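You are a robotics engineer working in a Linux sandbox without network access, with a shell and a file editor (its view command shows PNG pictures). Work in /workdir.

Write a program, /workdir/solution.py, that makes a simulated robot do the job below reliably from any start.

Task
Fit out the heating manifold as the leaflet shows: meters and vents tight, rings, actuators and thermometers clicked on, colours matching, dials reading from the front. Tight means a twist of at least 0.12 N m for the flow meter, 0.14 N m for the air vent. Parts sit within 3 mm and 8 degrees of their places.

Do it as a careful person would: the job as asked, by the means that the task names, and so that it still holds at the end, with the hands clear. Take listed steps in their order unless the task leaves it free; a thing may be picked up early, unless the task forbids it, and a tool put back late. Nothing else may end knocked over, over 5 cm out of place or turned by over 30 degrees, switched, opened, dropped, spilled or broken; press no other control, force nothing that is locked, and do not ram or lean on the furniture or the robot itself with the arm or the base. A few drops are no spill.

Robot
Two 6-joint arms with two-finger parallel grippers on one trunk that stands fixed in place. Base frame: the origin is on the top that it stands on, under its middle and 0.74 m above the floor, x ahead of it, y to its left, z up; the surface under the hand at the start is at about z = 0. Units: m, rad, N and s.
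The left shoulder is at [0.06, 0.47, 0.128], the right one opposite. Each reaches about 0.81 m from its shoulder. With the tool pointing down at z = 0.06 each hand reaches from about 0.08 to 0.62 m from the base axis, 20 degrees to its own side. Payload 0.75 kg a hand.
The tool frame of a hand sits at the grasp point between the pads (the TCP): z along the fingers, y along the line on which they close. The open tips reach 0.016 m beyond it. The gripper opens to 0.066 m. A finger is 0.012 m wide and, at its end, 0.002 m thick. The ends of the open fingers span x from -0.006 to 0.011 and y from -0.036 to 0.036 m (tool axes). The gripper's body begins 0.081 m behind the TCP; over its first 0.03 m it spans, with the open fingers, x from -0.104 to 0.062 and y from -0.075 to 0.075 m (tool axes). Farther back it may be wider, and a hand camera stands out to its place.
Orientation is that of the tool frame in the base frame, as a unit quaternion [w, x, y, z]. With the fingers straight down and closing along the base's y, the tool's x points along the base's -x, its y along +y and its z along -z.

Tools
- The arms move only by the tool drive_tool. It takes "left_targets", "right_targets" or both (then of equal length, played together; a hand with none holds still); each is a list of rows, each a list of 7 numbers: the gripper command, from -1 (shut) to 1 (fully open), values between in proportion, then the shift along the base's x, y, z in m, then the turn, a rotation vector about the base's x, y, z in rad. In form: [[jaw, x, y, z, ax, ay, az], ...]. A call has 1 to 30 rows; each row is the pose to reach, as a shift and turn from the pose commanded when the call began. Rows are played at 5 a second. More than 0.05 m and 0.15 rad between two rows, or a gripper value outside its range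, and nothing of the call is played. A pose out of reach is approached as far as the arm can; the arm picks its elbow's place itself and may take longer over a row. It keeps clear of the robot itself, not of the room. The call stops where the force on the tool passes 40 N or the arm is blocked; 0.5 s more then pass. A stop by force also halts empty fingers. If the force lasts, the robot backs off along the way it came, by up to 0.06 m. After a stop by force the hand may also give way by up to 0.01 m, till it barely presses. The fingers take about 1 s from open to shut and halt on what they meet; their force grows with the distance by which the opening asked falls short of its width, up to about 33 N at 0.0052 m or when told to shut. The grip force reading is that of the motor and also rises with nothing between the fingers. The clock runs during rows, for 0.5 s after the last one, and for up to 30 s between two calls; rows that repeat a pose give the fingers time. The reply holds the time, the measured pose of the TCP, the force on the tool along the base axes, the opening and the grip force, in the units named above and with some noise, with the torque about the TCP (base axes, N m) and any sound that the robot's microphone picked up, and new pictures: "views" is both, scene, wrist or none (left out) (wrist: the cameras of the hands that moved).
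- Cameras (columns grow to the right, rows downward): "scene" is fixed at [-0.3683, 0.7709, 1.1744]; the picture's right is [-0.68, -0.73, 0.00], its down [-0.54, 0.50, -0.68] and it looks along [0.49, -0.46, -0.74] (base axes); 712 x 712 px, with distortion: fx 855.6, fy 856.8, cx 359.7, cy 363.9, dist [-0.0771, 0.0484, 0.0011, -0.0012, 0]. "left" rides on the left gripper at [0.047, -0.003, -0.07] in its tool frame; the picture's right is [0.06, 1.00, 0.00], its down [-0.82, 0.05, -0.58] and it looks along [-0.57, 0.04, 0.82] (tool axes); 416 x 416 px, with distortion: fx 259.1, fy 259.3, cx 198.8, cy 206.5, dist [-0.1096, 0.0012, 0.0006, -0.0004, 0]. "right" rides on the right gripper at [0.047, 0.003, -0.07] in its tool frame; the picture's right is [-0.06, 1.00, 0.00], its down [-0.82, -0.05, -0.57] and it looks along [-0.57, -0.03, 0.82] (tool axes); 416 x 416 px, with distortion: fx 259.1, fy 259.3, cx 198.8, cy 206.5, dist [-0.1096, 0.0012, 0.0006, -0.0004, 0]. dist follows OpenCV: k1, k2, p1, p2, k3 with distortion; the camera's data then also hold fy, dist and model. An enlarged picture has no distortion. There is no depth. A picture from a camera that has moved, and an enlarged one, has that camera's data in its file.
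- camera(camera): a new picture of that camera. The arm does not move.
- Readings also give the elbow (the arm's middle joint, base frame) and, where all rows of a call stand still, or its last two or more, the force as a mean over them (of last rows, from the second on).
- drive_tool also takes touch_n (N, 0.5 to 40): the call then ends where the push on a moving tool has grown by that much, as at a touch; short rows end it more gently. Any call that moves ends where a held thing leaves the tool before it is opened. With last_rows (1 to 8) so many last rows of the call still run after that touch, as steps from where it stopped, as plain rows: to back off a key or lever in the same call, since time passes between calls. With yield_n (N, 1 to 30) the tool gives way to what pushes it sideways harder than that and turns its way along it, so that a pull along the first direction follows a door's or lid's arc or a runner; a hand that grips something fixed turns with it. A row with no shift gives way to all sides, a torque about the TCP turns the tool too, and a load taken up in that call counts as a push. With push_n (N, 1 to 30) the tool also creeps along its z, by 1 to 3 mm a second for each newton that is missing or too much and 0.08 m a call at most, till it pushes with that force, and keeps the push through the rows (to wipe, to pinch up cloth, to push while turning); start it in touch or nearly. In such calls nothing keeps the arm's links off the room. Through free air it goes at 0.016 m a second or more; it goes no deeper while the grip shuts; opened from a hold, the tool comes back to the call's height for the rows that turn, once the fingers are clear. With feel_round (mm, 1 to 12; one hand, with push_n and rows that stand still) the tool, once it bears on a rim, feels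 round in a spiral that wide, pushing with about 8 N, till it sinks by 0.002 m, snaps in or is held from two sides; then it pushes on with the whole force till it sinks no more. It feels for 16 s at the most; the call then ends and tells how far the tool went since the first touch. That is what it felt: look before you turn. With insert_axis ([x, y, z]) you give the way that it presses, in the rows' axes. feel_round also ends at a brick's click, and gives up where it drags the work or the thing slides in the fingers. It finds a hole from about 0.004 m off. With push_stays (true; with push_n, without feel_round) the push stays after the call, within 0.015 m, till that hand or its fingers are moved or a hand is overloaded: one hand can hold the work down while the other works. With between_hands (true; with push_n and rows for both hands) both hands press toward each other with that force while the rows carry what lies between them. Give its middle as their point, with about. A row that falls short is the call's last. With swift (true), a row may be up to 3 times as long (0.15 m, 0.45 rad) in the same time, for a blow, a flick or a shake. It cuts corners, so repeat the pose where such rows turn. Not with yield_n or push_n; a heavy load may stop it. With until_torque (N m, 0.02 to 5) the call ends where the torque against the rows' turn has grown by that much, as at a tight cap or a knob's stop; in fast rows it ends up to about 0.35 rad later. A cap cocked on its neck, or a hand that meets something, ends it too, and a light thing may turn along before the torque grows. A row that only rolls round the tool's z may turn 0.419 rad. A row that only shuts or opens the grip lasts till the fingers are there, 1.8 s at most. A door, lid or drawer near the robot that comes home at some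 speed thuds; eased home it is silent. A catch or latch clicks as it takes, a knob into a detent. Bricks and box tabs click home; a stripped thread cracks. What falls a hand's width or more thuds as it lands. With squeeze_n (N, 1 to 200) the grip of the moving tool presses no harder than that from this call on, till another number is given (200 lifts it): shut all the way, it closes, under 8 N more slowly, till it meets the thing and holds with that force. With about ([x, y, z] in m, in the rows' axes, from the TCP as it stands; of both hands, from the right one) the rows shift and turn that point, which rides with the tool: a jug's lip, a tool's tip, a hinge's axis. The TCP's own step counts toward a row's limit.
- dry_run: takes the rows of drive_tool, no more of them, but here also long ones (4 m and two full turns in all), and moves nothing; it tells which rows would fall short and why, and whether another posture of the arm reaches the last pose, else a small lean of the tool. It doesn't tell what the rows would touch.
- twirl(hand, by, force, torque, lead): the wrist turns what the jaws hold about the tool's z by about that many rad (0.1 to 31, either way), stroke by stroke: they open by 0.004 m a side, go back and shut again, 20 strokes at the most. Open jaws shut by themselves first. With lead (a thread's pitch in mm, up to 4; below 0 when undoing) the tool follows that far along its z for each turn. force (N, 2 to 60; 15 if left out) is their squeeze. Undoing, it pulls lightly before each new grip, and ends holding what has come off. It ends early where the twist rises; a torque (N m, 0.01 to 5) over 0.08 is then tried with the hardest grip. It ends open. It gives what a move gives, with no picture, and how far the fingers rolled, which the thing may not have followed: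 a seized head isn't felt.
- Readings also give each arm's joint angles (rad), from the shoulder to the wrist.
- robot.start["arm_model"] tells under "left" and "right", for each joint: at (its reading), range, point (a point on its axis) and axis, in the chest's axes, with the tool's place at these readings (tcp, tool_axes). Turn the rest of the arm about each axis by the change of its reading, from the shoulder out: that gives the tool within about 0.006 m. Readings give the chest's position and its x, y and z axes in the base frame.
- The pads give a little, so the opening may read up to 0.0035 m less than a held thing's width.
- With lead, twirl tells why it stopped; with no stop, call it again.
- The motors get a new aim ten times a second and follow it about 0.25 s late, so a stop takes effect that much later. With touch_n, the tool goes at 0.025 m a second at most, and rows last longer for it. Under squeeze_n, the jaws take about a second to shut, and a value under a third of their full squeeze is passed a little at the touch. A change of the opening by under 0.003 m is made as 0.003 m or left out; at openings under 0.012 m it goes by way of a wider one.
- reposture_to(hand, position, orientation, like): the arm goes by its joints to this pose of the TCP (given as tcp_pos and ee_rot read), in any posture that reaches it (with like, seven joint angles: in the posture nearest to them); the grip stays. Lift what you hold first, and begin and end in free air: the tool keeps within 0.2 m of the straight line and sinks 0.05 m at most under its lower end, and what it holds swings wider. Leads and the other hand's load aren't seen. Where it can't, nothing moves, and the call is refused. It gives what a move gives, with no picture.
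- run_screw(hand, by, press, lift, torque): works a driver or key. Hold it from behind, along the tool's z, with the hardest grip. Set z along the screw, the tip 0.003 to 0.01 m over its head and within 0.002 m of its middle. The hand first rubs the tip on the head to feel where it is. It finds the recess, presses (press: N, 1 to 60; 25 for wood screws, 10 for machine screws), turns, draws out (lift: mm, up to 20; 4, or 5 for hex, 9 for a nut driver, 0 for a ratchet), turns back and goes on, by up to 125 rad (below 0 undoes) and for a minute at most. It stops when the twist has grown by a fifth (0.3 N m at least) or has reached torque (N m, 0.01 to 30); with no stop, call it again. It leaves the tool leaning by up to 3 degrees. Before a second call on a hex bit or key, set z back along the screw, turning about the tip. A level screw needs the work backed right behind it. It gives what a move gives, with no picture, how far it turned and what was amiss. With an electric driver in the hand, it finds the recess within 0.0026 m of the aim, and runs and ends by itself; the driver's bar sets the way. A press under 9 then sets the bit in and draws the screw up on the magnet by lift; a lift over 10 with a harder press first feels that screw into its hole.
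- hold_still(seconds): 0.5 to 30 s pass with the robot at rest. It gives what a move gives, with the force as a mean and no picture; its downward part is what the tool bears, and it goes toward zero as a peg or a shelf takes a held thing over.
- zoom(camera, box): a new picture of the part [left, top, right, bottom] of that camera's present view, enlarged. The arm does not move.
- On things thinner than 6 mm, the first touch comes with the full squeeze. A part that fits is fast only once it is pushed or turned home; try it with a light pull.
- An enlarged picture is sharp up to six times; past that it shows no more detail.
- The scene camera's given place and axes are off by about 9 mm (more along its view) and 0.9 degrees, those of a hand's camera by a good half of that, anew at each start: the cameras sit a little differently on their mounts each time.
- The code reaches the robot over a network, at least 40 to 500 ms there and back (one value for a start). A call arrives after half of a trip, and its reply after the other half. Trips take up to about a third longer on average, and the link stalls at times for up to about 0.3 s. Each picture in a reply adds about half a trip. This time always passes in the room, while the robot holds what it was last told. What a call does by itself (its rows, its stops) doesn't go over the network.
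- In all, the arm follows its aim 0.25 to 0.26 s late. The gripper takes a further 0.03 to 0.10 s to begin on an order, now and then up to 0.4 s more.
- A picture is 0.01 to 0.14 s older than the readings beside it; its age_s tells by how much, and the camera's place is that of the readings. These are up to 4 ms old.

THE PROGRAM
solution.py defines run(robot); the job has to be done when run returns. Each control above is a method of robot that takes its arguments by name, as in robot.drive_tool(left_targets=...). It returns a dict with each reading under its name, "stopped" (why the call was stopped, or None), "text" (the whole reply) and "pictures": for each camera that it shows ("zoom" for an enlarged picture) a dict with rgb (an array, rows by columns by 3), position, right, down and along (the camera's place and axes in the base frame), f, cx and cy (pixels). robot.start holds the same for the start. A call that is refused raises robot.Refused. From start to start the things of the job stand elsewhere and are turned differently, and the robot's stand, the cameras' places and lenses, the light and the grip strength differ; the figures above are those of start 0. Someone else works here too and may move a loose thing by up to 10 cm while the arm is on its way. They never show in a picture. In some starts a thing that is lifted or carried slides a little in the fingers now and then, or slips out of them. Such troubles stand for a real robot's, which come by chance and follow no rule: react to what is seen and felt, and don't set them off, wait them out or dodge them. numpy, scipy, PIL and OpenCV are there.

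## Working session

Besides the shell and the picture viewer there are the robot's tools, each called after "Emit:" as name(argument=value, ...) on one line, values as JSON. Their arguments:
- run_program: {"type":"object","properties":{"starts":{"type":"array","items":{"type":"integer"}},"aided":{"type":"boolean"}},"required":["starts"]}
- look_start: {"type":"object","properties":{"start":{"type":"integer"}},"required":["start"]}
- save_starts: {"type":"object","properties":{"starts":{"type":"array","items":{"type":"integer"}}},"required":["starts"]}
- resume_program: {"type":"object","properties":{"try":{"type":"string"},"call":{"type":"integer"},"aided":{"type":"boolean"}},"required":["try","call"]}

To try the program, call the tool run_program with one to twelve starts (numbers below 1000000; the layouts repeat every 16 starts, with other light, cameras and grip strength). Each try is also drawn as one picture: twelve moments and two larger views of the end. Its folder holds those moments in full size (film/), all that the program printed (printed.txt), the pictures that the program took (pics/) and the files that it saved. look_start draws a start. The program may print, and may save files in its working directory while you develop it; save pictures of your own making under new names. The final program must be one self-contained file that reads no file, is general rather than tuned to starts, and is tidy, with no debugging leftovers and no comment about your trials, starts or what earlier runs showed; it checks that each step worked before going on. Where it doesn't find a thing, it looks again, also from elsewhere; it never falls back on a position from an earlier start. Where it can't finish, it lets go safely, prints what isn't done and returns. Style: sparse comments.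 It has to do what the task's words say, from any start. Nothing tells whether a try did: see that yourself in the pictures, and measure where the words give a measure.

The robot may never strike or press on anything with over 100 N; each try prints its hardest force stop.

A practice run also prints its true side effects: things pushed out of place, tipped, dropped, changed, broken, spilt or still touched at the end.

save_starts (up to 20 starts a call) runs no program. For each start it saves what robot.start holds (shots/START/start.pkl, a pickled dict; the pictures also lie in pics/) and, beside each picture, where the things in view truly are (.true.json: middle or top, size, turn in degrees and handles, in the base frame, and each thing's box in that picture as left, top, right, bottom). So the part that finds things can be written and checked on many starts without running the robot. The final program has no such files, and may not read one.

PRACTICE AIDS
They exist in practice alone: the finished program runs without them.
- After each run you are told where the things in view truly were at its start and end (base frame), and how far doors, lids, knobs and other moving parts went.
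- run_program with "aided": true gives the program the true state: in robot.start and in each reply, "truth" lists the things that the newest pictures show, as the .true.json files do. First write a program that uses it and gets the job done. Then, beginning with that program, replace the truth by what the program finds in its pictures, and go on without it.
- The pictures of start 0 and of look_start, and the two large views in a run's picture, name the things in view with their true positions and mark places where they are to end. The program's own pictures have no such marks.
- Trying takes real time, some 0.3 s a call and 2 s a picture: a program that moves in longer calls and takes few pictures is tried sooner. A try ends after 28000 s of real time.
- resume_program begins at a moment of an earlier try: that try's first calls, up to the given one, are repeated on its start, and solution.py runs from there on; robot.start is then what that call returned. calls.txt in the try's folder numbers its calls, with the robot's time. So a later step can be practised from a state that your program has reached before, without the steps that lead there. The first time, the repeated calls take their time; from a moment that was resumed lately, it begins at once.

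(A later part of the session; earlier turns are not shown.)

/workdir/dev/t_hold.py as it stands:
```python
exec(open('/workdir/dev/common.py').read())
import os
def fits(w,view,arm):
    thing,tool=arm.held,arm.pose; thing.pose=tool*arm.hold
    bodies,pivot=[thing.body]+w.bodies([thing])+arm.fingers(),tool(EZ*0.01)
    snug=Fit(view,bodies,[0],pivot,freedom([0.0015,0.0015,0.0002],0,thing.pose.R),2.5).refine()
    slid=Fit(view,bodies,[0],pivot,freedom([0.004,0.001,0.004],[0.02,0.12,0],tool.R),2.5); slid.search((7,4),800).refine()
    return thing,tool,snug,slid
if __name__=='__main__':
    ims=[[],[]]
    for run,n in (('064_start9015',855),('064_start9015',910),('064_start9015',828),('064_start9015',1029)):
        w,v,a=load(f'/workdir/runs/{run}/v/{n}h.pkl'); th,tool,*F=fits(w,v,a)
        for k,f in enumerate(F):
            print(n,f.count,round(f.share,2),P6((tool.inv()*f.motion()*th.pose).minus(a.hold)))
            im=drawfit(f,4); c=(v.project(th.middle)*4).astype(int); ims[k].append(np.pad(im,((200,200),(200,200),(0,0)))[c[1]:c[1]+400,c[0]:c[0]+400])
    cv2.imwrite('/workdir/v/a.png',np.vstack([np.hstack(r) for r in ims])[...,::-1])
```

```bash
cd /workdir && cat src/d_arm.py
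```

```text
# ---------------------------------------------------------------- the arms

JOINTS = (0, 1, 3, 4, 5, 6)
OPEN = 0.066
# Prior of the calibration: joint offsets, camera mount (shift, turn), base (shift, turn).
CALIBRATION = np.r_[0.015, 0.012, 0.015, 0.055, 0.04, 0.055, [0.005] * 3, [0.007] * 3,
                    0.03, 0.03, 0.005, 0.004, 0.004, 0.012]
BAND = np.array([0.0042, 0.002, 0.003, 0.0015, 0.001, 0.005])
STIFFNESS = np.array([60, 265, 227, 20, 70, 20])
READING_NOISE = np.r_[[0.00025] * 3, [0.0012] * 3]
# The robot keeps these points of a hand about this far from the foot of its arm.
HAND_POINTS = np.array([(6, -26, -24), (6, 26, -24), (-5, -19, -94), (-5, 19, -94)]) * MM
FOOT_DISTANCES = np.array([138, 138, 168, 168]) * MM


class Mishap(Exception):
    """Something did not go as planned; the step has to look again."""


def floats(values):
    return [float(v) for v in values]


def about(point, v):
    R = rot(v)
    return Pose(point - R @ point, R)


class Chain:
    """Kinematics of one arm as its motors see it."""

    def __init__(self, model, chest):
        self.axes, self.points, whole = [], [], Pose(chest)
        for j in JOINTS:
            axis, point = np.array(model["axis"][j]), np.array(model["point"][j])
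            self.axes.append(whole.R @ unit(axis))
            self.points.append(whole(point))
            whole = whole * about(point, -unit(axis) * model["at"][j])
        self.tool = whole * Pose(model["tcp"], np.array(model["tool_axes"]).T)
        self.tool.R = rot(rotvec(self.tool.R))
        self.limits = np.array([model["range"][j] for j in JOINTS])
        self.shoulder, self.elbow, self.wrist = self.points[1], self.points[2], self.points[4]
        self.upper, self.fore = norm(self.elbow - self.shoulder), norm(self.wrist - self.elbow)
        self.wrist_in_tool = self.tool.inv()(self.wrist)

    def forward(self, q):
        """The tool's pose, and each joint's axis and a point on it."""
        whole, axes, points = Pose(), [], []
        for axis, point, angle in zip(self.axes, self.points, q):
            axes.append(whole.R @ axis)
            points.append(whole(point))
            whole = whole * about(point, axis * angle)
        return whole * self.tool, np.array(axes), np.array(points)

    def pose(self, q):
        return self.forward(q)[0]

    def jacobian(self, q, point=None):
        tool, axes, points = self.forward(q)
        return np.r_[np.cross(axes, (tool.p if point is None else point) - points).T, axes.T]

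    def inverse(self, pose, polish=2):
        """Elbow-up joint angles for a pose, and how far the wrist is from full stretch."""
        def elevation(v):
            return np.arctan2(v[2], v[0])

        to = pose(self.wrist_in_tool) - self.shoulder
        slack = self.upper + self.fore - norm(to)
        span = np.clip(norm(to), 0.05, self.upper + self.fore - 1e-4)
        upper = np.arctan2(to[2], np.hypot(*to[:2])) + np.arccos(
            (self.upper ** 2 + span ** 2 - self.fore ** 2) / (2 * self.upper * span))
        bend = np.arccos((span ** 2 - self.upper ** 2 - self.fore ** 2) / (2 * self.upper * self.fore))
        q = np.zeros(6)
        q[0] = np.arctan2(to[1], to[0]) * self.axes[0][2]
        q[1] = elevation(self.elbow - self.shoulder) - upper
        q[2] = wrap(elevation(self.wrist - self.elbow) - (upper - bend) - q[1])
        rest = self.pose(q).R.T @ pose.R
        roll, pitch = self.tool.R.T @ self.axes[3], self.tool.R.T @ self.axes[4]
        frame = np.c_[roll, pitch, np.cross(roll, pitch)]
        q[3:] = Rotation.from_matrix(frame.T @ rest @ frame).as_euler("XYX")
        q[5] *= np.sign(self.axes[3] @ self.axes[5])
        for _ in range(polish if slack > 0.002 else 0):
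            q += np.linalg.lstsq(self.jacobian(q), pose.minus(self.pose(q)), rcond=1e-3)[0]
        return q, slack


class Arm:
    """An arm that learns from its camera where its hand truly is, and allows for its joints' friction."""

    def __init__(self, robot, name):
        self.robot, self.name = robot, name
        self.chain = Chain(robot.start["arm_model"][name], robot.start["chest position"])
        self.forget()
        self.lean = np.zeros(6)
        self.jaw = 1.0
        self.held = self.hold = None
        self.target = None
        self.sounds = ""
        self.casts = []
        self.read(robot.start)
        self.aim = self.reading.R
        self.mount = self.reading.inv() * View(robot.start["pictures"][name]).given

    def read(self, reply):
        w, x, y, z = reply[self.name + "_ee_rot"]
        self.reading = Pose(reply[self.name + "_tcp_pos"], Rotation.from_quat([x, y, z, w]).as_matrix())
        self.q = self.chain.inverse(self.reading)[0]
        self.width = reply[self.name + "_gripper_width"]
        self.force = np.array(reply[self.name + "_ft_force"])
        self.torque = np.array(reply[self.name + "_ft_torque"])
        self.sounds += str(reply.get("heard") or "")

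    # ---- where the hand truly is

    def forget(self):
        self.error, self.error_covariance = np.zeros(18), np.diag(CALIBRATION ** 2)
        self.sightings, self.local = [], np.zeros(3)

    def base(self):
        return Pose(self.error[12:15] + self.local) * about(self.chain.shoulder, self.error[15:])

    @property
    def shoulder(self):
        return self.chain.shoulder + self.error[12:15]

    def true_pose(self, q):
        return self.base() * self.chain.pose(q + self.error[:6])

    @property
    def pose(self):
        return self.true_pose(self.q)

    @property
    def true_mount(self):
        return self.mount.moved(self.error[6:9], self.error[9:12])

    def joints_for(self, pose, polish=2):
        q, slack = self.chain.inverse(self.base().inv() * pose, polish)
        return q - self.error[:6], slack

    def allows(self, q):
        inside = np.all((q > self.chain.limits[:, 0] + 0.05) & (q < self.chain.limits[:, 1] - 0.05))
        return inside and abs(q[3]) < 1.5 and q[4] > 0.25

    def cramp(self, tool):
        """By about how much a pose is too near to the arm's foot."""
        return np.max(FOOT_DISTANCES - np.linalg.norm(tool(HAND_POINTS) - (*self.shoulder[:2], 0.03), axis=1))

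    def near_trunk(self, tool):
        return norm(self.base().inv()(tool.p)[:2]) < 0.22

    def passes_trunk(self, tool):
        out, trunk = (tool.p - self.shoulder)[:2], -self.chain.shoulder[:2]
        along = unit(out) @ trunk
        return 0 < along < norm(out) - 0.11 and norm(trunk - along * unit(out)) < 0.11

    def reaches(self, pose, spare=0.007):
        q, slack = self.joints_for(pose, 0)
        return slack > spare and self.allows(q)

    def within_reach(self, pose):
        """The pose, with the fingers swung outwards as far as the arm needs to get there."""
        sideways = unit(np.cross(pose.p - self.shoulder, EZ))
        for angle in np.arange(0, 1.0, 0.01):
            swung = pose.moved(0, sideways * angle)
            if norm(swung(self.chain.wrist_in_tool) - self.shoulder) < self.chain.upper + self.chain.fore - 0.004:
                if swung.p[2] < 0.06 or self.joints_for(swung, 0)[0][4] < self.chain.limits[4, 1] - 0.04:
                    break
        return swung

    def camera_model(self, q):
        """The camera's pose and its derivative by the calibration; for q None, in the tool's frame."""
        slope = np.zeros((6, 18))
        if q is None:
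            slope[:, 6:12] = np.eye(6)
            return self.true_mount, slope
        tool = self.true_pose(q)
        camera = tool * self.true_mount
        slope[:, :6] = self.chain.jacobian(q + self.error[:6], self.base().inv()(camera.p))
        slope[:, 6:12] = np.kron(np.eye(2), tool.R)
        slope[:, 12:] = np.eye(6)
        slope[:3, 15:] = np.cross(np.eye(3), camera.p - self.chain.shoulder).T
        return camera, slope

    def calibrate(self, q, camera, covariance):
        self.sightings.append((q, camera, np.linalg.inv(covariance)))
        if len(self.sightings) > 50:
            del self.sightings[20]
        for _ in range(4 if len(self.sightings) < 12 else 1):
            normal = np.diag(CALIBRATION ** -2)
            pull = -normal @ self.error
            for q, seen, information in self.sightings:
                expected, slope = self.camera_model(q)
                miss = seen.minus(expected)
                weight = information / (1 + (miss @ information @ miss / 40 if len(self.sightings) > 8 else 0))
                normal = normal + slope.T @ weight @ slope
                pull = pull + slope.T @ weight @ miss
            self.error_covariance = np.linalg.inv(normal)
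            self.error = self.error + self.error_covariance @ pull

    def fingers(self, tool=None):
        tool = self.pose if tool is None else tool
        return [(FINGERS[side], tool * Pose(side * EY * self.width / 2)) for side in (-1, 1)]

    def look(self):
        """A picture, taken again if the hand had not come to rest."""
        for _ in range(3):
            reply = self.robot.camera(camera=self.name)
            self.sounds += str(reply.get("heard") or "")
            view = View(reply["pictures"][self.name])
            before, self.reading = self.reading, view.given * self.mount.inv()
            if norm(self.reading.minus(before) / READING_NOISE) < 2.5:
                break
        view.q = self.q = self.chain.inverse(self.reading)[0]
        if len(self.casts) < 12:
            self.casts.append(colour_cast(view))
        view.pose, view.casts = self.camera_model(view.q)[0], self.casts
        return view

    def sight(self, view, bodies, chosen, on_hand=False, focus=None):
        """Fits bodies of known place and learns from it; what error is left at the focus is allowed for locally."""
        q, self.local = None if on_hand else view.q, np.zeros(3)
        view.pose, slope = self.camera_model(q)
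        noise = np.diag(READING_NOISE ** 2) * (0.2 if on_hand else 1)
        prior = slope @ self.error_covariance @ slope.T + 9 * noise
        fit = Fit(view, bodies, chosen, view.pose.p, np.linalg.cholesky(prior).T)
        spread = np.sqrt(np.trace(prior[:3, :3])) / 0.15 + np.sqrt(np.trace(prior[3:, 3:]))
        if spread > 0.03:
            fit.search((12, 8, 4) if spread > 0.06 else (5,), 9000 if spread > 0.06 else 600)
        fit.refine((4, 3, 2, 1.5) if spread > 0.03 else (3, 1.5, 1.5))
        seen = fit.motion().inv() * view.pose
        good = fit.count > (40 if on_hand else 90) and fit.share > 0.5
        if good:
            information = np.linalg.inv(fit.covariance) - 0.999 * np.eye(6)
            unbiased = np.linalg.solve(information, np.linalg.solve(fit.covariance, fit.x))
            covariance = fit.freedom.T @ np.linalg.inv(information) @ fit.freedom
            self.calibrate(q, fit.motion(unbiased).inv() * view.pose, 3 * covariance + noise)
            if focus is not None:
                self.local = np.clip(0.7 * (focus - (self.camera_model(q)[0] * seen.inv())(focus)), -0.002, 0.002)
        view.pose = self.camera_model(view.q)[0]
        return good

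    def sight_fingers(self, views):
        """Finds the fingers in the mean of some pictures, in which all else is blurred."""
        mean = copy.copy(views[0])
        mean.image = np.mean([view.image for view in views], 0)
        return all(self.sight(mean, self.fingers(Pose()), [0, 1], on_hand=True) for _ in range(2))

    # ---- moving

    def lag(self, q, lean):
        """How far the joints' aim lies beyond where they come to rest."""
        _, axes, points = self.chain.forward(q)
        lever = np.cross(axes, points[5] - points)[:, 2]
        return lean * (BAND + np.abs(lever) * (0, 0.018, 0.012, 0, 0, 0)) + lever * (0, 0.035, 0.03, 0, 0, 0)

    def present_aim(self):
        """The joints' aim: known from the last move if the hand bears on something, else from where it rests."""
        return self.q + self.lag(self.q, self.lean) if self.target is None else self.target

    def send(self, rows, target):
        rows = [[self.jaw] + floats(row) for row in rows]
        reply = self.robot.drive_tool(**{self.name + "_targets": rows})
        self.read(reply)
        short = re.search(r"out of reach\D*(\d+)", reply["text"])
        stopped = reply["stopped"] or (f"the {self.name} hand fell short in row {short[1]}" if short else "")
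        last = re.search(r"in row (\d+)", stopped)
        if "measured one" in stopped:
            self.aim, self.target, self.lean = self.reading.R, self.q, np.zeros(6)
        else:
            self.aim = rot(rows[min(int(last[1]), len(rows)) - 1 if last else -1][4:]) @ self.aim
            self.target = None if stopped else target
        return stopped

    def play(self, aims, jaw=None, bearing=False):
        """Sends the rows for a list of joint aims."""
        self.jaw = self.jaw if jaw is None else float(np.clip(2 * jaw / OPEN - 1, -1, 1))
        miss = rotvec(self.aim @ self.chain.pose(aims[0]).R.T)
        offset = np.r_[0, 0, 0, np.linalg.lstsq(self.chain.jacobian(aims[0])[3:, 3:], miss, rcond=0.05)[0]]
        poses = [self.chain.pose(aims[0] + offset)]
        for before, q in zip(aims, aims[1:]):
            step = self.chain.pose(q + offset).minus(poses[-1])
            count = int(max(norm(step[:3]) / 0.047, norm(step[3:]) / 0.14)) + 1
            poses += [self.chain.pose(between + offset) for between in np.linspace(before, q, count + 1)[1:]]
        stopped = ""
        while len(poses) > 1 and not stopped:
            rows = []
            for pose in poses[1:31]:
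                row = pose.minus(poses[0])
                if rows and norm(row[3:]) > 2.6:
                    break
                rows.append(row)
            poses = poses[len(rows):]
            stopped = self.send(rows, aims[-1] if bearing else None)
        if stopped and not bearing:
            raise Mishap(stopped)

    def roll(self, by):
        """Turns the last joint alone, clockwise as seen from the wrist; returns the twist that it meets."""
        count, sense = int(abs(by) / 0.415) + 1, np.sign(self.chain.axes[5] @ self.chain.tool.axis)
        rows = [np.r_[0, 0, 0, self.aim[:, 2] * by * (k + 1) / count] for k in range(count)]
        self.lean[5] = sense * np.sign(by)
        stopped = self.send(rows, self.present_aim() + sense * by * np.eye(6)[5])
        if stopped:
            raise Mishap(stopped)
        return -self.torque @ self.reading.axis

    def anchor(self):
        """Tells the arm outright where it is, so that the way in which the tool is aimed is known."""
        aim = self.chain.pose(self.q + self.lag(self.q, 0))
        x, y, z, w = Rotation.from_matrix(aim.R).as_quat()
        self.read(self.robot.reposture_to(hand=self.name, position=floats(aim.p), orientation=floats([w, x, y, z]),
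                                          like=floats(np.insert(self.q, 2, 0))))
        self.aim, self.target, self.lean = aim.R, None, np.zeros(6)

    def way(self, corners, start=None, step=0.01):
        """Joint angles along a way from corner to corner (true poses) that bends round the shoulder."""
        way, centre = [self.q if start is None else start], self.shoulder * (1, 1, 0)
        for corner in corners:
            first, last = way[-1], self.joints_for(self.within_reach(corner))[0]
            begin = self.true_pose(first)
            a, b = begin.p - centre, corner.p - centre
            turn = heading(b) - heading(a)
            b, axis = rot(-EZ * turn) @ b, rot(-EZ * turn) @ corner.axis
            count = int(max(norm(corner.p - begin.p), abs(last[5] - first[5]) / 10, norm(axis - begin.axis) / 3) / step)
            for t in np.arange(1, count + 1) / (count + 1):
                bent = Pose(a + t * (b - a), rot(t * swing(begin.axis, axis)) @ begin.R)
                q = self.joints_for(self.within_reach(Pose(centre, rot(EZ * t * turn)) * bent), 0)[0]
                q[5] = first[5] + t * (last[5] - first[5])
                way.append(q)
            way.append(last)
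        return np.array(way)

    def permits(self, tool, opening):
        """Whether the robot would let the hand come down to a pose, which it won't close to its own body."""
        if self.cramp(tool) < -0.04 and not self.near_trunk(tool):
            return True
        deeper = tool.moved(0.002 * (unit(self.shoulder - tool.p) - EZ))
        way = self.way([self.pose.moved(EZ * 0.1), tool.moved(EZ * 0.15), deeper], step=0.03)
        origin = Pose(self.chain.pose(self.present_aim()).p, self.aim)
        rows = [self.chain.pose(way[k]).minus(origin) for k in np.linspace(1, len(way) - 1, 14).round().astype(int)]
        for before, row in zip(rows, rows[1:]):
            if before[3:] @ row[3:] < -4:
                row[3:] -= 2 * np.pi * unit(row[3:])
        reply = self.robot.dry_run(**{self.name + "_targets": [[2 * opening / OPEN - 1] + floats(row) for row in rows]})
        return not re.search(r"14 \(row \d+: the arm would meet (?!the other)", reply["text"])

    def follow(self, corners, speed=0.04, jaw=None, bearing=False):
        """Goes along the corners at so many metres a row, easing out at the end."""
        way = self.way(corners)
        steps = [self.chain.pose(b).minus(self.chain.pose(a)) for a, b in zip(way, way[1:])]
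        cost = np.r_[0, np.cumsum([max(norm(s[:3]) / speed, norm(s[3:]) / 0.125, 1e-6) for s in steps])]
        marks, rate = [cost[-1]], min(0.004 / speed, 0.5)
        while marks[-1] > 1e-9:
            marks.append(max(marks[-1] - min(rate, 0.35 + 0.5 * marks[-1]), 0))
            rate = min(2 * rate, 1)
        stops = np.array([np.interp(marks[::-1], cost, way[:, j]) for j in range(6)]).T
        aims = [self.present_aim()]
        for before, q in zip(stops, stops[1:]):
            self.lean = np.clip(self.lean + (q - before) / 0.001, -1, 1)
            aims.append(q + self.lag(q, self.lean))
        self.play(aims, jaw, bearing)

    def nudge(self, goal):
        """A short move in which each joint that has to turn is taken through its dead band."""
        aims = [self.present_aim()]
        wanted = self.joints_for(goal)[0] - self.q
        turns = np.abs(wanted) > (0.0005, 0.0006, 0.0007, 0.0015, 0.0015, 0.006)
        wanted, self.lean = wanted * turns, np.where(turns, np.sign(wanted), self.lean)
        step = self.chain.jacobian(self.q) @ wanted
        count = int(max(norm(step[:3]) / 0.006, norm(step[3:]) / 0.05)) + 1
        aims += [q + self.lag(q, self.lean) for q in np.linspace(self.q, self.q + wanted, count + 1)[1:]]
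        self.play(aims + aims[-1:])

    def settle(self, goal, tolerance, point=(0, 0, TIP), tries=3):
        """Nudges until a point that rides with the tool is where the goal puts it; returns the miss."""
        goal = self.within_reach(goal)
        for left in range(tries, -1, -1):
            miss = norm((goal(point) - self.pose(point)) * (1, 1, 0.5))
            if not left or miss < tolerance and norm(goal.minus(self.pose)[3:]) < 0.02:
                return miss
            self.nudge(goal)

    def bear(self, goal, force=0.0):
        """Aims at a pose near by and bears straight down there, whatever holds the hand back."""
        q = self.joints_for(goal)[0]
        loaded = q - force * self.chain.jacobian(q)[2] / STIFFNESS
        first = self.present_aim()
        self.lean = np.clip((loaded - self.q) / 0.005, -1, 1)
        last = loaded + self.lag(q, self.lean)
        count = int(norm(self.chain.pose(last).p - self.chain.pose(first).p) / 0.006) + 1
        self.play([*np.linspace(first, last, count + 1), last], bearing=True)

    def grip(self, opening):
        self.play([self.present_aim()] * 2, opening, self.target is not None)


def hand_pose(p, yaw, tilt=0.0):
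    """Fingers down; yaw is the way the camera looks, and tilt swings the fingers that way."""
    return Pose(p, rot(EZ * yaw) @ rot(-EY * tilt) @ DOWN)
```

```bash
cd /workdir && cat src/c_models.py && ls exp dev | head -150 && cat exp/vent2.py && cat build.py
```

```text
# ---------------------------------------------------------------- the things (sizes in mm)

ROW = 42.5
STATIONS = (82.5, 27.5, -27.5, -82.5)
WELL_Y, VENT_Y = 140, -138
PITCH = 2 * MM
ROOMS = ("yellow", "green", "orange", "purple")


def manifold_solids(rooms=ROOMS):
    """Origin on the table between the bars; x towards the supply bar, y towards the ball valves."""
    solids = [box("plate", -97.5, 77.5, -179.8, 210.2, 0, 4)]
    for y, colour in zip(STATIONS, rooms):
        solids += [
            box(colour, -94.3, -76.6, y - 22.9, y + 22.9, 4, 4.2),
            Lathe("brass", [(12.1, 58), (12.1, 69.3), (11.3, 70.1), (0, 70.1)], (ROW, y)),
            prism("brass", polygon(16.3, 6, (-ROW, y)), 58, 61),
            Lathe("brass", [(12.9, 61), (12.9, 72.3), (11.4, 73.8), (5, 73.8), (5, 78), (1.5, 79),
                            (1.5, 84), (0, 84)], (-ROW, y))]
        solids += [prism("brass", polygon(10.2, 6, (x, y)), 8.5, 25) for x in (-ROW, ROW)]
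    for x, colour in ((-ROW, "blue"), (ROW, "red")):
        section = [(x + a * u, 41.5 + b * v) for a in (-1, 1) for b in (-1, 1)
                   for u, v in ((17.5, 14.5), (15.5, 16.5))]
        solids += [
            prism("steel", section, -159, 164, False, (0, 2, 1)),
            Lathe("brass", [(11.4, 58), (11.4, 69.2), (10.6, 70), (0, 70)], (x, VENT_Y)),
            Lathe("brass", [(8.6, 58), (8.6, 81.8), (8, 82.4), (0, 82.4)], (x, WELL_Y)),
            box(colour, x - 19.3, x + 19.3, 181.6, 192.9, 65.5, 70.9),
            prism("brass", polygon(14.2, 6, (x, 42.3)), -167.7, -159, order=(0, 2, 1)),
            prism("brass", polygon(14.6, 8, (x, 42.3)), 164, 204.8, order=(0, 2, 1))]
        solids += [box("black", x - 19.3, x + 19.3, y - 7, y + 7, 4, 25) for y in (-111.2, 113)]
    return solids


TRAY = [box("tray", -55, 55, -105, 105, 0, 28)]
TRAY_TOP = 28 * MM
SLOTS = [np.array([x, 53 * (k - 1.5), 0]) * MM for x in (-30, 30) for k in range(4)]
EASEL = [prism("plate", [(0, 2), (3, 1), (151, 257), (148, 258)], -213, 213, order=(0, 2, 1)),
         box("plate", 0, 192, -213, 213, 0, 2)]
EASEL_BULK = [prism("black", [(-3, 0), (148, 260), (195, 0)], -215, 215, False, (0, 2, 1))]
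TRUNK = [prism("black", polygon(56, 12), 0, 90, False), prism("black", polygon(30, 8), 90, 900, False)]
ARM_BASE = [prism("black", polygon(108, 8, phase=np.pi / 8), 0, 14, False),
            prism("black", polygon(68, 12), 14, 175, False)]


class Kind:
    """A sort of part, upright on its origin.

    grip is the height of the fingertips and width their distance. Its marks are the stuffs by which it is
    spotted, with their heights. stem is how deep it stands in the tray, and tilts are the ways in which
    it can rest on the table. rim, entered and seat are the heights of its origin on the manifold where it
    meets its place, where it stops sliding in, and where it ends. A push fit is pressed with the fingers
    at the distance press.
    """

    def __init__(self, name, solids, count, marks, tilts, height, grip, width, rim, entered, seat, stem=0, press=0):
        self.name, self.solids, self.count, self.tilts = name, solids, count, np.radians(tilts)
        self.marks = [(STUFF.index(stuff), z * MM) for stuff, z in marks.items()]
        self.height, self.grip, self.width = height * MM, grip * MM, width * MM
        self.rim, self.entered, self.seat = rim * MM, entered * MM, seat * MM
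        self.stem, self.press = stem * MM, press * MM
        self.threaded, self.dial = bool(stem and not press), bool(stem and press)
        self.corners = np.concatenate([solid.corners for solid in solids])
        self.radius = np.hypot(self.height, self.width) / 2
        self.side = self.tilts[self.tilts > 0][0]
        self.top = self.corners[np.hypot(*self.corners[:, :2].T) > self.press / 2, 2].max()

    def resting(self, R, level=0.0):
        """The height of its origin when it rests on a level, turned that way."""
        return level - (self.corners @ R[2]).min()


def hoop(outer, inner, bore, radius, low, high):
    return [Lathe(outer, [(bore, low), (radius, low), (radius, high), (bore, high)]),
            Lathe(inner, [(bore, high), (bore, low)])]


METER = Kind("flow meter", [
    Lathe("bronze", [(0, 0), (7.5, 0), (7.5, 10)]),
    Lathe("black", [(7.5, 10), (12.3, 10), (12.3, 23.8), (7.05, 23.8)]),
    Lathe("glass", [(7.05, 23.8), (7.05, 62), (5, 64), (0, 64)])],
    4, {"black": 19}, (0, 94), height=64, grip=14, width=25, rim=70, entered=66, seat=60, stem=10)
VENT = Kind("air vent", [
    Lathe("bronze", [(0, 0), (7, 0), (7, 10), (11.3, 10), (11.3, 15.4), (13.6, 15.9), (13.9, 49.5), (13.3, 50.5),
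                     (4.1, 50.5)]),
    Lathe("black", [(4.1, 50.5), (4.1, 58), (0, 58)])],
    2, {"bronze": 36}, (0, 90), height=58, grip=30, width=28, rim=70, entered=64, seat=60, stem=10)
COLLAR = Kind("lock collar", hoop("red", "wine", 7.8, 12.2, 0.7, 11.5),
              4, {"red": 8}, (0, 90), height=12, grip=3, width=25, rim=124, entered=84, seat=84)
RING = Kind("adapter ring", hoop("grey", "black", 13.7, 17.6, 0.7, 11),
            4, {"grey": 9}, (0, 90), height=12, grip=3, width=35, rim=74, entered=64, seat=62, press=29)
ACTUATORS = {colour: Kind(colour + " actuator", [
    Lathe("white", [(7, 8), (18.5, 8), (18.5, 0), (21, 0), (21, 42)]), Lathe("grey", [(7, 8), (0, 8)]),
    Lathe(colour, [(21, 42), (21, 46.6), (17.5, 50), (8, 50)]), Lathe("white", [(8, 50), (8, 51.6), (0, 51.6)])],
    1, {colour: 47, "white": 14}, (0, 90, 180), height=52, grip=28, width=42, rim=74, entered=68, seat=66, press=24)
    for colour in ROOMS}
THERMOMETERS = {colour: Kind(colour + " thermometer", [
    Lathe("steel", [(0, 0), (3, 0), (3, 21)]), Lathe("dial", [(17.3, 33.8), (0, 33.8)]),
    Lathe(colour, [(3, 21), (19.4, 21), (19.4, 32.8), (18.4, 33.8), (17.3, 33.8)])],
    1, {colour: 28}, (52, 90, 180), height=34, grip=24, width=39, rim=82.4, entered=74, seat=61.4, stem=21, press=32)
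    for colour in ("red", "blue")}
KINDS = [METER, VENT, COLLAR, RING, *ACTUATORS.values(), *THERMOMETERS.values()]


def dial_print():
    """The print on a dial at ten pixels to the mm, with the top of its scale up."""
    def at(radius, degrees):
        return np.round(180 + 10 * radius * (rot(EZ * np.radians(degrees)) @ -EY)[:2]).astype(int)

    face, font = np.zeros((360, 360), np.uint8), cv2.FONT_HERSHEY_SIMPLEX
    for degrees in range(-120, 121, 15):
        cv2.line(face, at(14.3 if degrees % 60 else 13.2, degrees), at(16.3, degrees), 255, 4)
    for text, degrees, size in [(str(40 + d // 3), d, 1.4) for d in range(-120, 121, 60)] + [("'C", 180, 2.2)]:
        width, height = cv2.getTextSize(text, font, size, 1)[0]
        cv2.putText(face, text, at(9.5, degrees) + (-width // 2, height // 2), font, size, 255, int(3 * size))
    cv2.line(face, at(0, 0), at(15, -60), 255, 7)
    return cv2.GaussianBlur(face.astype(np.float32), (0, 0), 4)


DIAL_PRINT = dial_print()


def finger_solids(side):
    """One finger in the tool's axes, measured from its tip's inner face."""
    tip = [(8.7, 0, 16.9), (-1.5, 0, 16.8), (-27.4, 7.15, -55), (18.5, 6.4, -36), (18.9, 24.5, -36),
           (-20.6, 24.5, -36)]
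    knuckle = [(x, y, z) for y in (5, 34) for x, z in ((19, -35), (27, -42), (31, -54), (31, -75), (-30, -75),
                                                        (-29, -55))]
    return [Hull("black", np.array(tip) * (1, side, 1)), Hull("black", np.array(knuckle) * (1, side, 1), False)]


TIP = 16.5 * MM
FINGERS = {side: finger_solids(side) for side in (-1, 1)}
FINGER_SKIN = np.concatenate([skin(solid, spacing * MM) for solid, spacing in zip(
    FINGERS[1] + [box("black", -4, 10.5, 0, 3, 8, 16.5)], (9, 12, 6))])
PALM = [(33, 75, -81), (-33, 75, -81), (-104, 24, -101), (-120, 24, -112), (33, 75, -105), (-33, 75, -105)]
WRIST = PALM[3:] + [(-120, 24, -145), (40, 40, -205), (-40, 40, -205)]
PALM_SKIN = np.concatenate([skin(Hull("black", np.r_[half, np.multiply(half, (1, -1, 1))]), spacing * MM)
                            for half, spacing in ((PALM, 13), (WRIST, 40))]
                           + [skin(box("black", 30, 62, -14, 14, -85, -60), 14 * MM)])


def hand_skin(opening):
    finger = FINGER_SKIN + EY * opening / 2
    return np.r_[finger, finger * (1, -1, 1), PALM_SKIN]
dev:
a2.py
a3.py
a4.py
a5.py
aims.py
ba0.pkl
c1.py
c2.py
cam0.py
camposes13.pkl
camposes15.pkl
camposes8.pkl
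cases.py
common.py
d1.py
d2.py
data.py
devutil.py
dials.pkl
dr.py
engine0.py
fitgen.py
fitgen2.py
fitman.py
fitman2.py
furn.pkl
gap_0.pkl
gap_1.pkl
h1.py
h2.py
h3.py
h4.py
h5.py
h6.py
harness.py
hdr0.py
holds.pkl
holds5_0.pkl
holds5_1.pkl
i1.py
j1.py
j2.py
j3.py
k1.py
k10.py
k11.py
k12.py
k13.py
k14.py
k15.py
k16.py
k17.py
k2.py
k3.py
k4.py
k5.py
k6.py
k7.py
k8.py
k9.py
lastpics.py
lc.py
lg
m1.py
m2.py
m3.py
m4.py
m5.py
m6.py
m7.py
m8.py
man1.py
manposes.pkl
manq.pkl
md
mix.py
mountdata.py
n1.py
n2.py
n3.py
n4.py
n5.py
n6.py
n7.py
n8.py
p1.py
p2.py
p3.py
p4.py
p5.py
pics.py
plot.py
r1.py
s1.py
seq.py
sheet.py
show.py
somepics.py
sub.py
t1.py
t10.py
t11.py
t12.py
t13.py
t14.py
t15.py
t16.py
t17.py
t18.py
t2.py
t3.py
t4.py
t5.py
t6.py
t7.py
t8.py
t9.py
t_4031.py
t_4031b.py
t_cal9.py
t_col.py
t_gap.py
t_gap2.py
t_gap3.py
t_gap4.py
t_hold.py
t_hold2.py
t_hold3.py
t_hold4.py
t_hold5.py
t_hold6.py
t_mount.py
t_mount2.py
t_mount3.py
t_mug.py
t_palm.py
t_stand.py
t_stand2.py
t_stand3.py
t_stand_sum.py
t_v9010.py
t_vent.py
tones.pkl
u1.py
u2.py
u3.py
u4.py
u5.py
u6.py
def main(job):
    job.prepare()
    for site in job.world.sites[4:6]:
        for k in range(8):
            if site.thing: break
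            job.attempt(job.deliver if job.active.held else job.fetch,site)
def run(robot): devrun(robot,main)
#!/usr/bin/env python
"""build.py [exp/foo.py] : dev build;  build.py --final : plain concatenation"""
import sys,glob
src=''.join(open(f).read() for f in sorted(glob.glob('/workdir/src/[a-z]_*.py')))
if '--final' not in sys.argv:
    src+='\n\n'+open('/workdir/dev/sheet.py').read().split("if __name__")[0]+open('/workdir/dev/devutil.py').read()+'\n'+open('/workdir/dev/harness.py').read()
    for f in sys.argv[1:]: src+='\n\n'+open(f).read()
compile(src,'solution.py','exec')
open('/workdir/solution.py','w').write(src); print(len(src.splitlines()),'lines')
```

```bash
cd /workdir && cat dev/harness.py | head -150; cat dev/t_hold5.py; cat dev/t_hold6.py; ls | tail -40
```

```text
import os, sys, io, traceback, functools
class Rec:
    """Records every call; keeps pictures as png."""
    def __init__(s,robot,n0=0):
        s._r=robot; s.start=robot.start; s.Refused=robot.Refused; s.n=n0; s.calls=[]; s.t=robot.start.get('t',0); s.truth=robot.start.get('truth'); s.npic=0
    def __getattr__(s,name):
        if name.startswith('_'): raise AttributeError(name)
        def call(**kw):
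            s.n+=1
            try: r=getattr(s._r,name)(**kw)
            except s.Refused as e:
                s.calls.append((s.n,name,kw,('refused',str(e)))); log('REFUSED',name,e); raise
            s.t=r.get('t',s.t)
            if r.get('truth'): s.truth=r['truth']
            s.calls.append((s.n,name,kw,{k:v for k,v in r.items() if k not in('pictures','arm_model')})); s.last=r
            for p in (r.get('pictures') or {}).values(): p['call']=s.n; s.npic+=1
            if r.get('stopped'): log('STOPPED:',r['stopped'])
            if r.get('heard'): log('HEARD',r['heard'])
            return r
        return call
REC=None; SUMMARY=[]; T0=time.time(); LOGF=None
def log(*a):
    line=(f'[{REC.n} {REC.t:.0f}s] ' if REC else '')+' '.join(str(x) for x in a)
    if LOGF: LOGF.write(line+'\n'); LOGF.flush()
    else: print(line)
def pack(r):
    r=dict(r)
    if r.get('pictures'):
        r['pictures']={k:{**p,'rgb':cv2.imencode('.png',np.asarray(p['rgb']),[cv2.IMWRITE_PNG_COMPRESSION,1])[1]} for k,p in r['pictures'].items()}
    return r
def unpack(r):
    r=dict(r)
    if r.get('pictures'): r['pictures']={k:{**p,'rgb':cv2.imdecode(p['rgb'],1)} for k,p in r['pictures'].items()}
    return r
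def _consts():
    c={'kind:'+k.name:k for k in KINDS}
    c.update({n:globals()[n] for n in ('TRAY','EASEL','TRUNK','ARM_BASE')}); c.update({f'finger{s}':f for s,f in FINGERS.items()}); return c
class _P(pickle.Pickler):
    def __init__(s,h): super().__init__(h); s.ids={id(v):k for k,v in _consts().items()}
    def persistent_id(s,o):
        if isinstance(o,Rec) or type(o).__name__=='Replay': return 'robot'
        if isinstance(o,type) and globals().get(o.__name__) is o: return 'class:'+o.__name__
        return s.ids.get(id(o))
def dump(o,f):
    with open(f,'wb') as h: _P(h).dump(o)
def load(f,robot=None):
    c=_consts()
    class _U(pickle.Unpickler):
        def persistent_load(s,i): return robot if i=='robot' else c[i] if i in c else globals()[i[6:]]
    return _U(open(f,'rb')).load()
def _vget(s):
    d={k:v for k,v in s.__dict__.items() if k not in('image','tones','smooth','rgb','blocked')}
    d['png']=cv2.imencode('.png',s.rgb,[cv2.IMWRITE_PNG_COMPRESSION,3])[1]; return d
def _vset(s,d):
    s.__dict__.update(d)
    if 'png' in d:
        s.rgb=cv2.imdecode(s.__dict__.pop('png'),1); s.image=s.rgb.astype(np.float32); s.blocked=np.zeros(s.rgb.shape[:2],bool)
        s.smooth=cv2.GaussianBlur(s.image,(0,0),0.7); s.casts=d.get('casts') or [np.zeros(3)]
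View.__getstate__=_vget; View.__setstate__=_vset
_vinit=View.__init__
def _v2(s,p): _vinit(s,p); s.call=p.get('call',0)
View.__init__=_v2
def P6(d): return np.round(d*U,1)
def mm(p): return np.round(np.asarray(p)*1000,1)
def wrapm(cls,name,before=None,after=None):
    f=getattr(cls,name) if isinstance(cls,type) else cls[name]
    @functools.wraps(f)
    def g(*a,**k):
        if before: before(*a,**k)
        t=time.process_time(); r=f(*a,**k); CPU[name]=CPU.get(name,0)+time.process_time()-t
        if after: after(r,*a,**k)
        return r
    setattr(cls,name,g) if isinstance(cls,type) else cls.__setitem__(name,g)
CPU={}
def tdesc(t): return f'{t.kind.name}@{mm(t.pose.p)} tilt {np.degrees(np.arccos(np.clip(t.pose.axis[2],-1,1))):.0f}'
def hdesc(a,p): return f'{a.name[0].upper()} {mm(p.p)} yaw {np.degrees(p.yaw-np.pi)%360:.0f} tilt {np.degrees(np.arccos(np.clip(-p.axis[2],-1,1))):.0f} q {a.joints_for(p)[0].round(2)}'
def tru(thing,arm=None):
    T=REC.truth; T=T.get('things') if isinstance(T,dict) else T
    arm=arm or JOB[0].active
    if not T or arm is None: return ''
    key=thing.kind.name.split()[-1]; c=[(arm.base()(t['centre'])-thing.middle,t) for t in T if key in t['name'] and 'centre' in t]
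    if not c: return ''
    d,t=min(c,key=lambda x:norm(x[0]))
    return f"TRUE{mm(d)} tilt {t.get('tilt')} z {t['centre'][2]}" if norm(d)<0.3 else ''
JOB=[None]; COUNT=[]
def instrument():
    os.makedirs('v',exist_ok=True)
    def ck(job,site,*a):
        dump(job,f'ck_{REC.n}.pkl'); log('=====',site.name,f'real {time.time()-T0:.0f}')
    wrapm(Job,'fit',ck,lambda r,job,site: (log('done' if site.done else 'NOT DONE',site.name),site.done or SUMMARY.append('NOT DONE '+site.name)))
    def step(job,f,*a):
        if f.__name__ in('fetch','deliver','fasten'): dump(job,f'ck_{REC.n}.pkl'); log('--',f.__name__)
    wrapm(Job,'attempt',step)
    wrapm(Job,'recover',lambda job,arm: (log('MISHAP','w',mm(arm.width),hdesc(arm,arm.pose)),COUNT.append(1)))
    LAST=[None]; mi=Mishap.__init__
    def m2(s,*a): mi(s,*a); LAST[0]=a
    Mishap.__init__=m2
    wrapm(Job,'choose',None,lambda r,*a: log('choose',tdesc(r[3]),hdesc(r[1],r[2]),'cost %.1f'%r[0]) if r[0]<np.inf else log('nothing to choose'))
    wrapm(Plan,'shove',None,lambda r,p,*a: log('SHOVE',tdesc(p.thing),*((hdesc(r[1],r[2]),mm(r[3]),'cost %.1f'%r[0]) if r[0]<np.inf else ['impossible'])))
    wrapm(Job,'search',lambda job,kinds,*a: log('search',[(k.name,job.world.missing(k)) for k in kinds if job.world.missing(k)]),
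          lambda r,job,kinds,*a: log('searched, missing',[(k.name,job.world.missing(k)) for k in kinds if job.world.missing(k)]))
    S={}
    def s0(w,view,hand):
        S['t']=list(w.things); dump((w,view,hand),f'v/{view.call}.pkl')
    def s1(r,w,view,hand):
        for t in S['t']:
            if t not in w.things: log('   gone',tdesc(t),'view',view.call)
        for t in w.things:
            if t not in S['t']: log('   found',tdesc(t),'view',view.call,f'range {t.range:.2f}')
    wrapm(World,'lose',lambda w,t: log('   lose',tdesc(t)))
    wrapm(World,'survey',s0,s1); wrapm(World,'guesses'); wrapm(globals(),'route'); wrapm(globals(),'lookout'); wrapm(Arm,'way')
    wrapm(World,'find_furniture',None,lambda r,w,v,d: (log('furniture',round(w.easel_proof),[(mm(p.p)[:2],round(p.yaw,2)) for _,p in w.furniture()]),dump(v,'v/scene.pkl')))
    wrapm(World,'read_dial',None,lambda r,*a: log('   dial',r if r is None else round(np.degrees(r),1)))
    wrapm(World,'check_site',lambda w,view,site,hand: dump((w,view,hand,w.sites.index(site)),f'v/{view.call}s.pkl'),lambda r,w,v,site,hand: log('   site',r,site.thing and mm(site.thing.pose.p[2]),FITS[-1],tru(site.thing)))
    def sg0(a,view,*x,**k): S['cam']=a.camera_model(view.q)[0]
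    def sg1(r,a,view,*x,**k):
        if not r or len(a.sightings)<9 or norm(view.pose.p-S['cam'].p)>0.001: log('   sight',r,FITS[-1],'cam change',P6(view.pose.minus(S['cam'])),'local',mm(a.local))
    wrapm(Arm,'sight',sg0,sg1)
    FITS=[]
    wrapm(Fit,'refine',None,lambda r,f,*a,**k: FITS.append(f'{f.count}/{f.share:.2f}') or FITS.__delitem__(slice(0,-5)))
    def h0(job,a,view): S['hold']=a.hold; dump((job.world,view,a),f'v/{view.call}h.pkl')
    wrapm(Job,'check_hold',h0,lambda r,job,a,view: log('   hold',FITS[-2:],'change',P6(a.hold.minus(S['hold'])),'slant',round(np.degrees(slant(a.hold)),1),'w',mm(a.width),tru(a.held,a)))
    def st0(a,*x,**k): S['n']=REC.n
    wrapm(Arm,'settle',st0,lambda r,a,goal,tol,*x: log('   settle',mm(r),'of',mm(tol),'in',REC.n-S['n']))
    def b1(r,a,goal,force=0,**k):
        log('   bear',force,'miss',mm(a.pose.p-goal.p),'F',a.force,('origin z %.1f'%((a.pose*a.hold).p[2]*1000)) if a.held else '')
    wrapm(Arm,'bear',None,b1)
    TW=[]
    wrapm(Arm,'roll',None,lambda r,a,by: TW.append(('%d' if by>.2 else '(%d)')%round(r*100)) if by>0 else None)
    def g1(r,a,o):
        if o==0: log('   shut',mm(a.width))
        elif TW: log('   twists',*TW,'z',mm(a.pose.p[2])); TW.clear()
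    wrapm(Arm,'grip',None,g1)
    def pm(r,a,tool,op):
        if REC.calls and REC.calls[-1][1]=='dry_run' and S.get('dry')!=REC.n: S['dry']=REC.n; log('   permits',r,'cramp',mm(a.cramp(tool)),hdesc(a,tool),str(REC.calls[-1][3].get('text'))[:110])
    wrapm(Arm,'permits',None,pm)
    wrapm(Job,'set_down',lambda job,a,goal: log('   set down',mm(goal.p),hdesc(a,goal*a.hold.inv())))
    wrapm(Job,'insert',lambda job,a,site,goal: log('   insert',mm(goal.p),hdesc(a,goal*a.hold.inv())))
def devrun(robot,main,ck=None):
    global REC,LOGF
    REC=Rec(robot,int(ck.split('_')[-1][:-4]) if ck else 0); LOGF=open('log.txt','w'); instrument()
    globals()['print']=lambda *a,**k: log('PRINT',*a) if not k else __import__('builtins').print(*a,**k)
    try:
        JOB[0]=load(ck,REC) if ck else Job(REC); main(JOB[0])
    except Exception: traceback.print_exc(file=sys.stdout); traceback.print_exc(file=LOGF)
    finally:
        pickle.dump((pack(robot.start),REC.calls),open('calls.pkl','wb'))
        log('cpu',{k:round(v) for k,v in CPU.items()})
        print(f'calls {REC.n} pics {REC.npic} sim {REC.t:.0f}s real {time.time()-T0:.0f}s cpu {time.process_time():.0f}s mishaps {len(COUNT)}',*SUMMARY,file=sys.stdout)
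__name__='x'; exec(open('/workdir/dev/t_hold.py').read())
def cases():
    for n in (956,972,1000,1013,1025,1049):
        w,v0,a=load('/workdir/runs/066_start9020/v/901h.pkl')
        v=View(loadpic(f'/workdir/runs/065_start9020/pics/{n}_left'))
        a.reading=v.given*a.mount.inv(); v.q=a.q=a.chain.inverse(a.reading)[0]; a.local=np.zeros(3); v.pose=a.camera_model(v.q)[0]; v.casts=v0.casts
        if n==1049: a.hold=Pose([0.0025,0,0.0195],rot(swing(a.hold.axis,a.pose.R.T@EZ))@a.hold.R)
        yield f'9020/{n}',w,v,a
    for f in sorted(sum([glob.glob(f'/workdir/runs/{r}_*/v/*h.pkl') for r in ('047','048','060','064','066')],[])):
        try: w,v,a=load(f)
        except Exception as e: continue
        yield f[14:],w,v,a
rows=[]; part=int(sys.argv[1])
for k,(name,w,view,arm) in enumerate(cases()):
    if k%2!=part: continue
    thing,tool=arm.held,arm.pose; thing.pose=tool*arm.hold
    bodies,pivot=[thing.body]+w.bodies([thing])+arm.fingers(),tool(EZ*0.01)
    snug=Fit(view,bodies,[0],pivot,freedom([0.0015,0.0015,0.0002],0,thing.pose.R),2.5).refine()
    play=freedom([0.004,0.001,0.004],[0.02,0.12,0],tool.R)
    t=time.time()
    F=[Fit(view,bodies,[0],pivot,play,2.5).search((7,4),800).refine()]
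    for sunk,turn in itertools.product((0,1),(-3,-1.5,0,1.5,3)):
        f=Fit(view,bodies,[0],pivot,play,2.5); f.x[[2,4]]=sunk,turn; F.append(f.refine())
    out=[]
    for f in [snug]+F:
        d=(f.motion()*thing.pose).minus(snug.motion()*thing.pose)
        out.append((f.count,f.share,d[2]*1000,np.degrees(norm(d[3:])),*P6((tool.inv()*f.motion()*thing.pose).minus(arm.hold))))
    rows.append((name,thing.kind.name.split()[-1],np.array(out),time.time()-t))
pickle.dump(rows,open(f'/workdir/dev/holds5_{part}.pkl','wb'))
__name__='x'; exec(open('/workdir/dev/t_hold.py').read())
def case(n):
    w,v0,a=load('/workdir/runs/071_start12000/v/107h.pkl')
    if n==0: return w,v0,a
    v=View(loadpic(f'/workdir/runs/070_start12000/pics/{n}_left'))
    a.reading=v.given*a.mount.inv(); v.q=a.q=a.chain.inverse(a.reading)[0]; a.local=np.zeros(3); v.pose=a.camera_model(v.q)[0]; v.casts=v0.casts
    for s in w.sites[:4]:
        t=w.loose(METER)[0]; t.pose=s.pose; t.site=s
    a.held.pose=a.pose*a.hold; site=w.sites[4]
    r=a.sight(v,w.bodies()+a.fingers(),[0],focus=site.pose.p+EZ*0.015); a.held.pose=a.pose*a.hold
    print('sight',r,'local',mm(a.local),'vent origin rel. site',mm(a.held.pose.p-site.pose.p),'tilt',np.degrees(np.arccos(a.held.pose.axis[2])).round(1))
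    return w,v,a
ims=[]
for n in (0,573,604):
    w,view,arm=case(n)
    thing,tool=arm.held,arm.pose; thing.pose=tool*arm.hold
    bodies,pivot=[thing.body]+w.bodies([thing])+arm.fingers(),tool(EZ*0.01)
    snug=Fit(view,bodies,[0],pivot,freedom([0.0015,0.0015,0.0002],0,thing.pose.R),2.5).refine()
    play=freedom([0.004,0.001,0.004],[0.02,0.12,0],tool.R)
    F=[Fit(view,bodies,[0],pivot,play,2.5).search((7,4),800).refine()]
    for sunk,turn in itertools.product((0,1),(-3,-1.5,0,1.5,3)):
        f=Fit(view,bodies,[0],pivot,play,2.5); f.x[[2,4]]=sunk,turn; F.append(f.refine())
    print(n)
    for f in [snug]+F:
        d=(f.motion()*thing.pose).minus(snug.motion()*thing.pose)
        print('  ',f.count,round(f.share,2),'dz',mm(d[2]),'deg',np.degrees(norm(d[3:])).round(1),P6((tool.inv()*f.motion()*thing.pose).minus(arm.hold)))
    row=[]
    for f in (snug,max(F,key=lambda f:f.count*f.share)):
        im=drawfit(f,4); c=(view.project(thing.middle)*4).astype(int); row.append(np.pad(im,((260,260),(260,260),(0,0)))[c[1]+40:c[1]+560,c[0]:c[0]+520])
    ims.append(np.vstack(row))
cv2.imwrite('/workdir/v/a.png',np.hstack(ims)[...,::-1])
__pycache__
build.py
dev
exp
old
pics
runs
shots
solution.py
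src
start0
v
```

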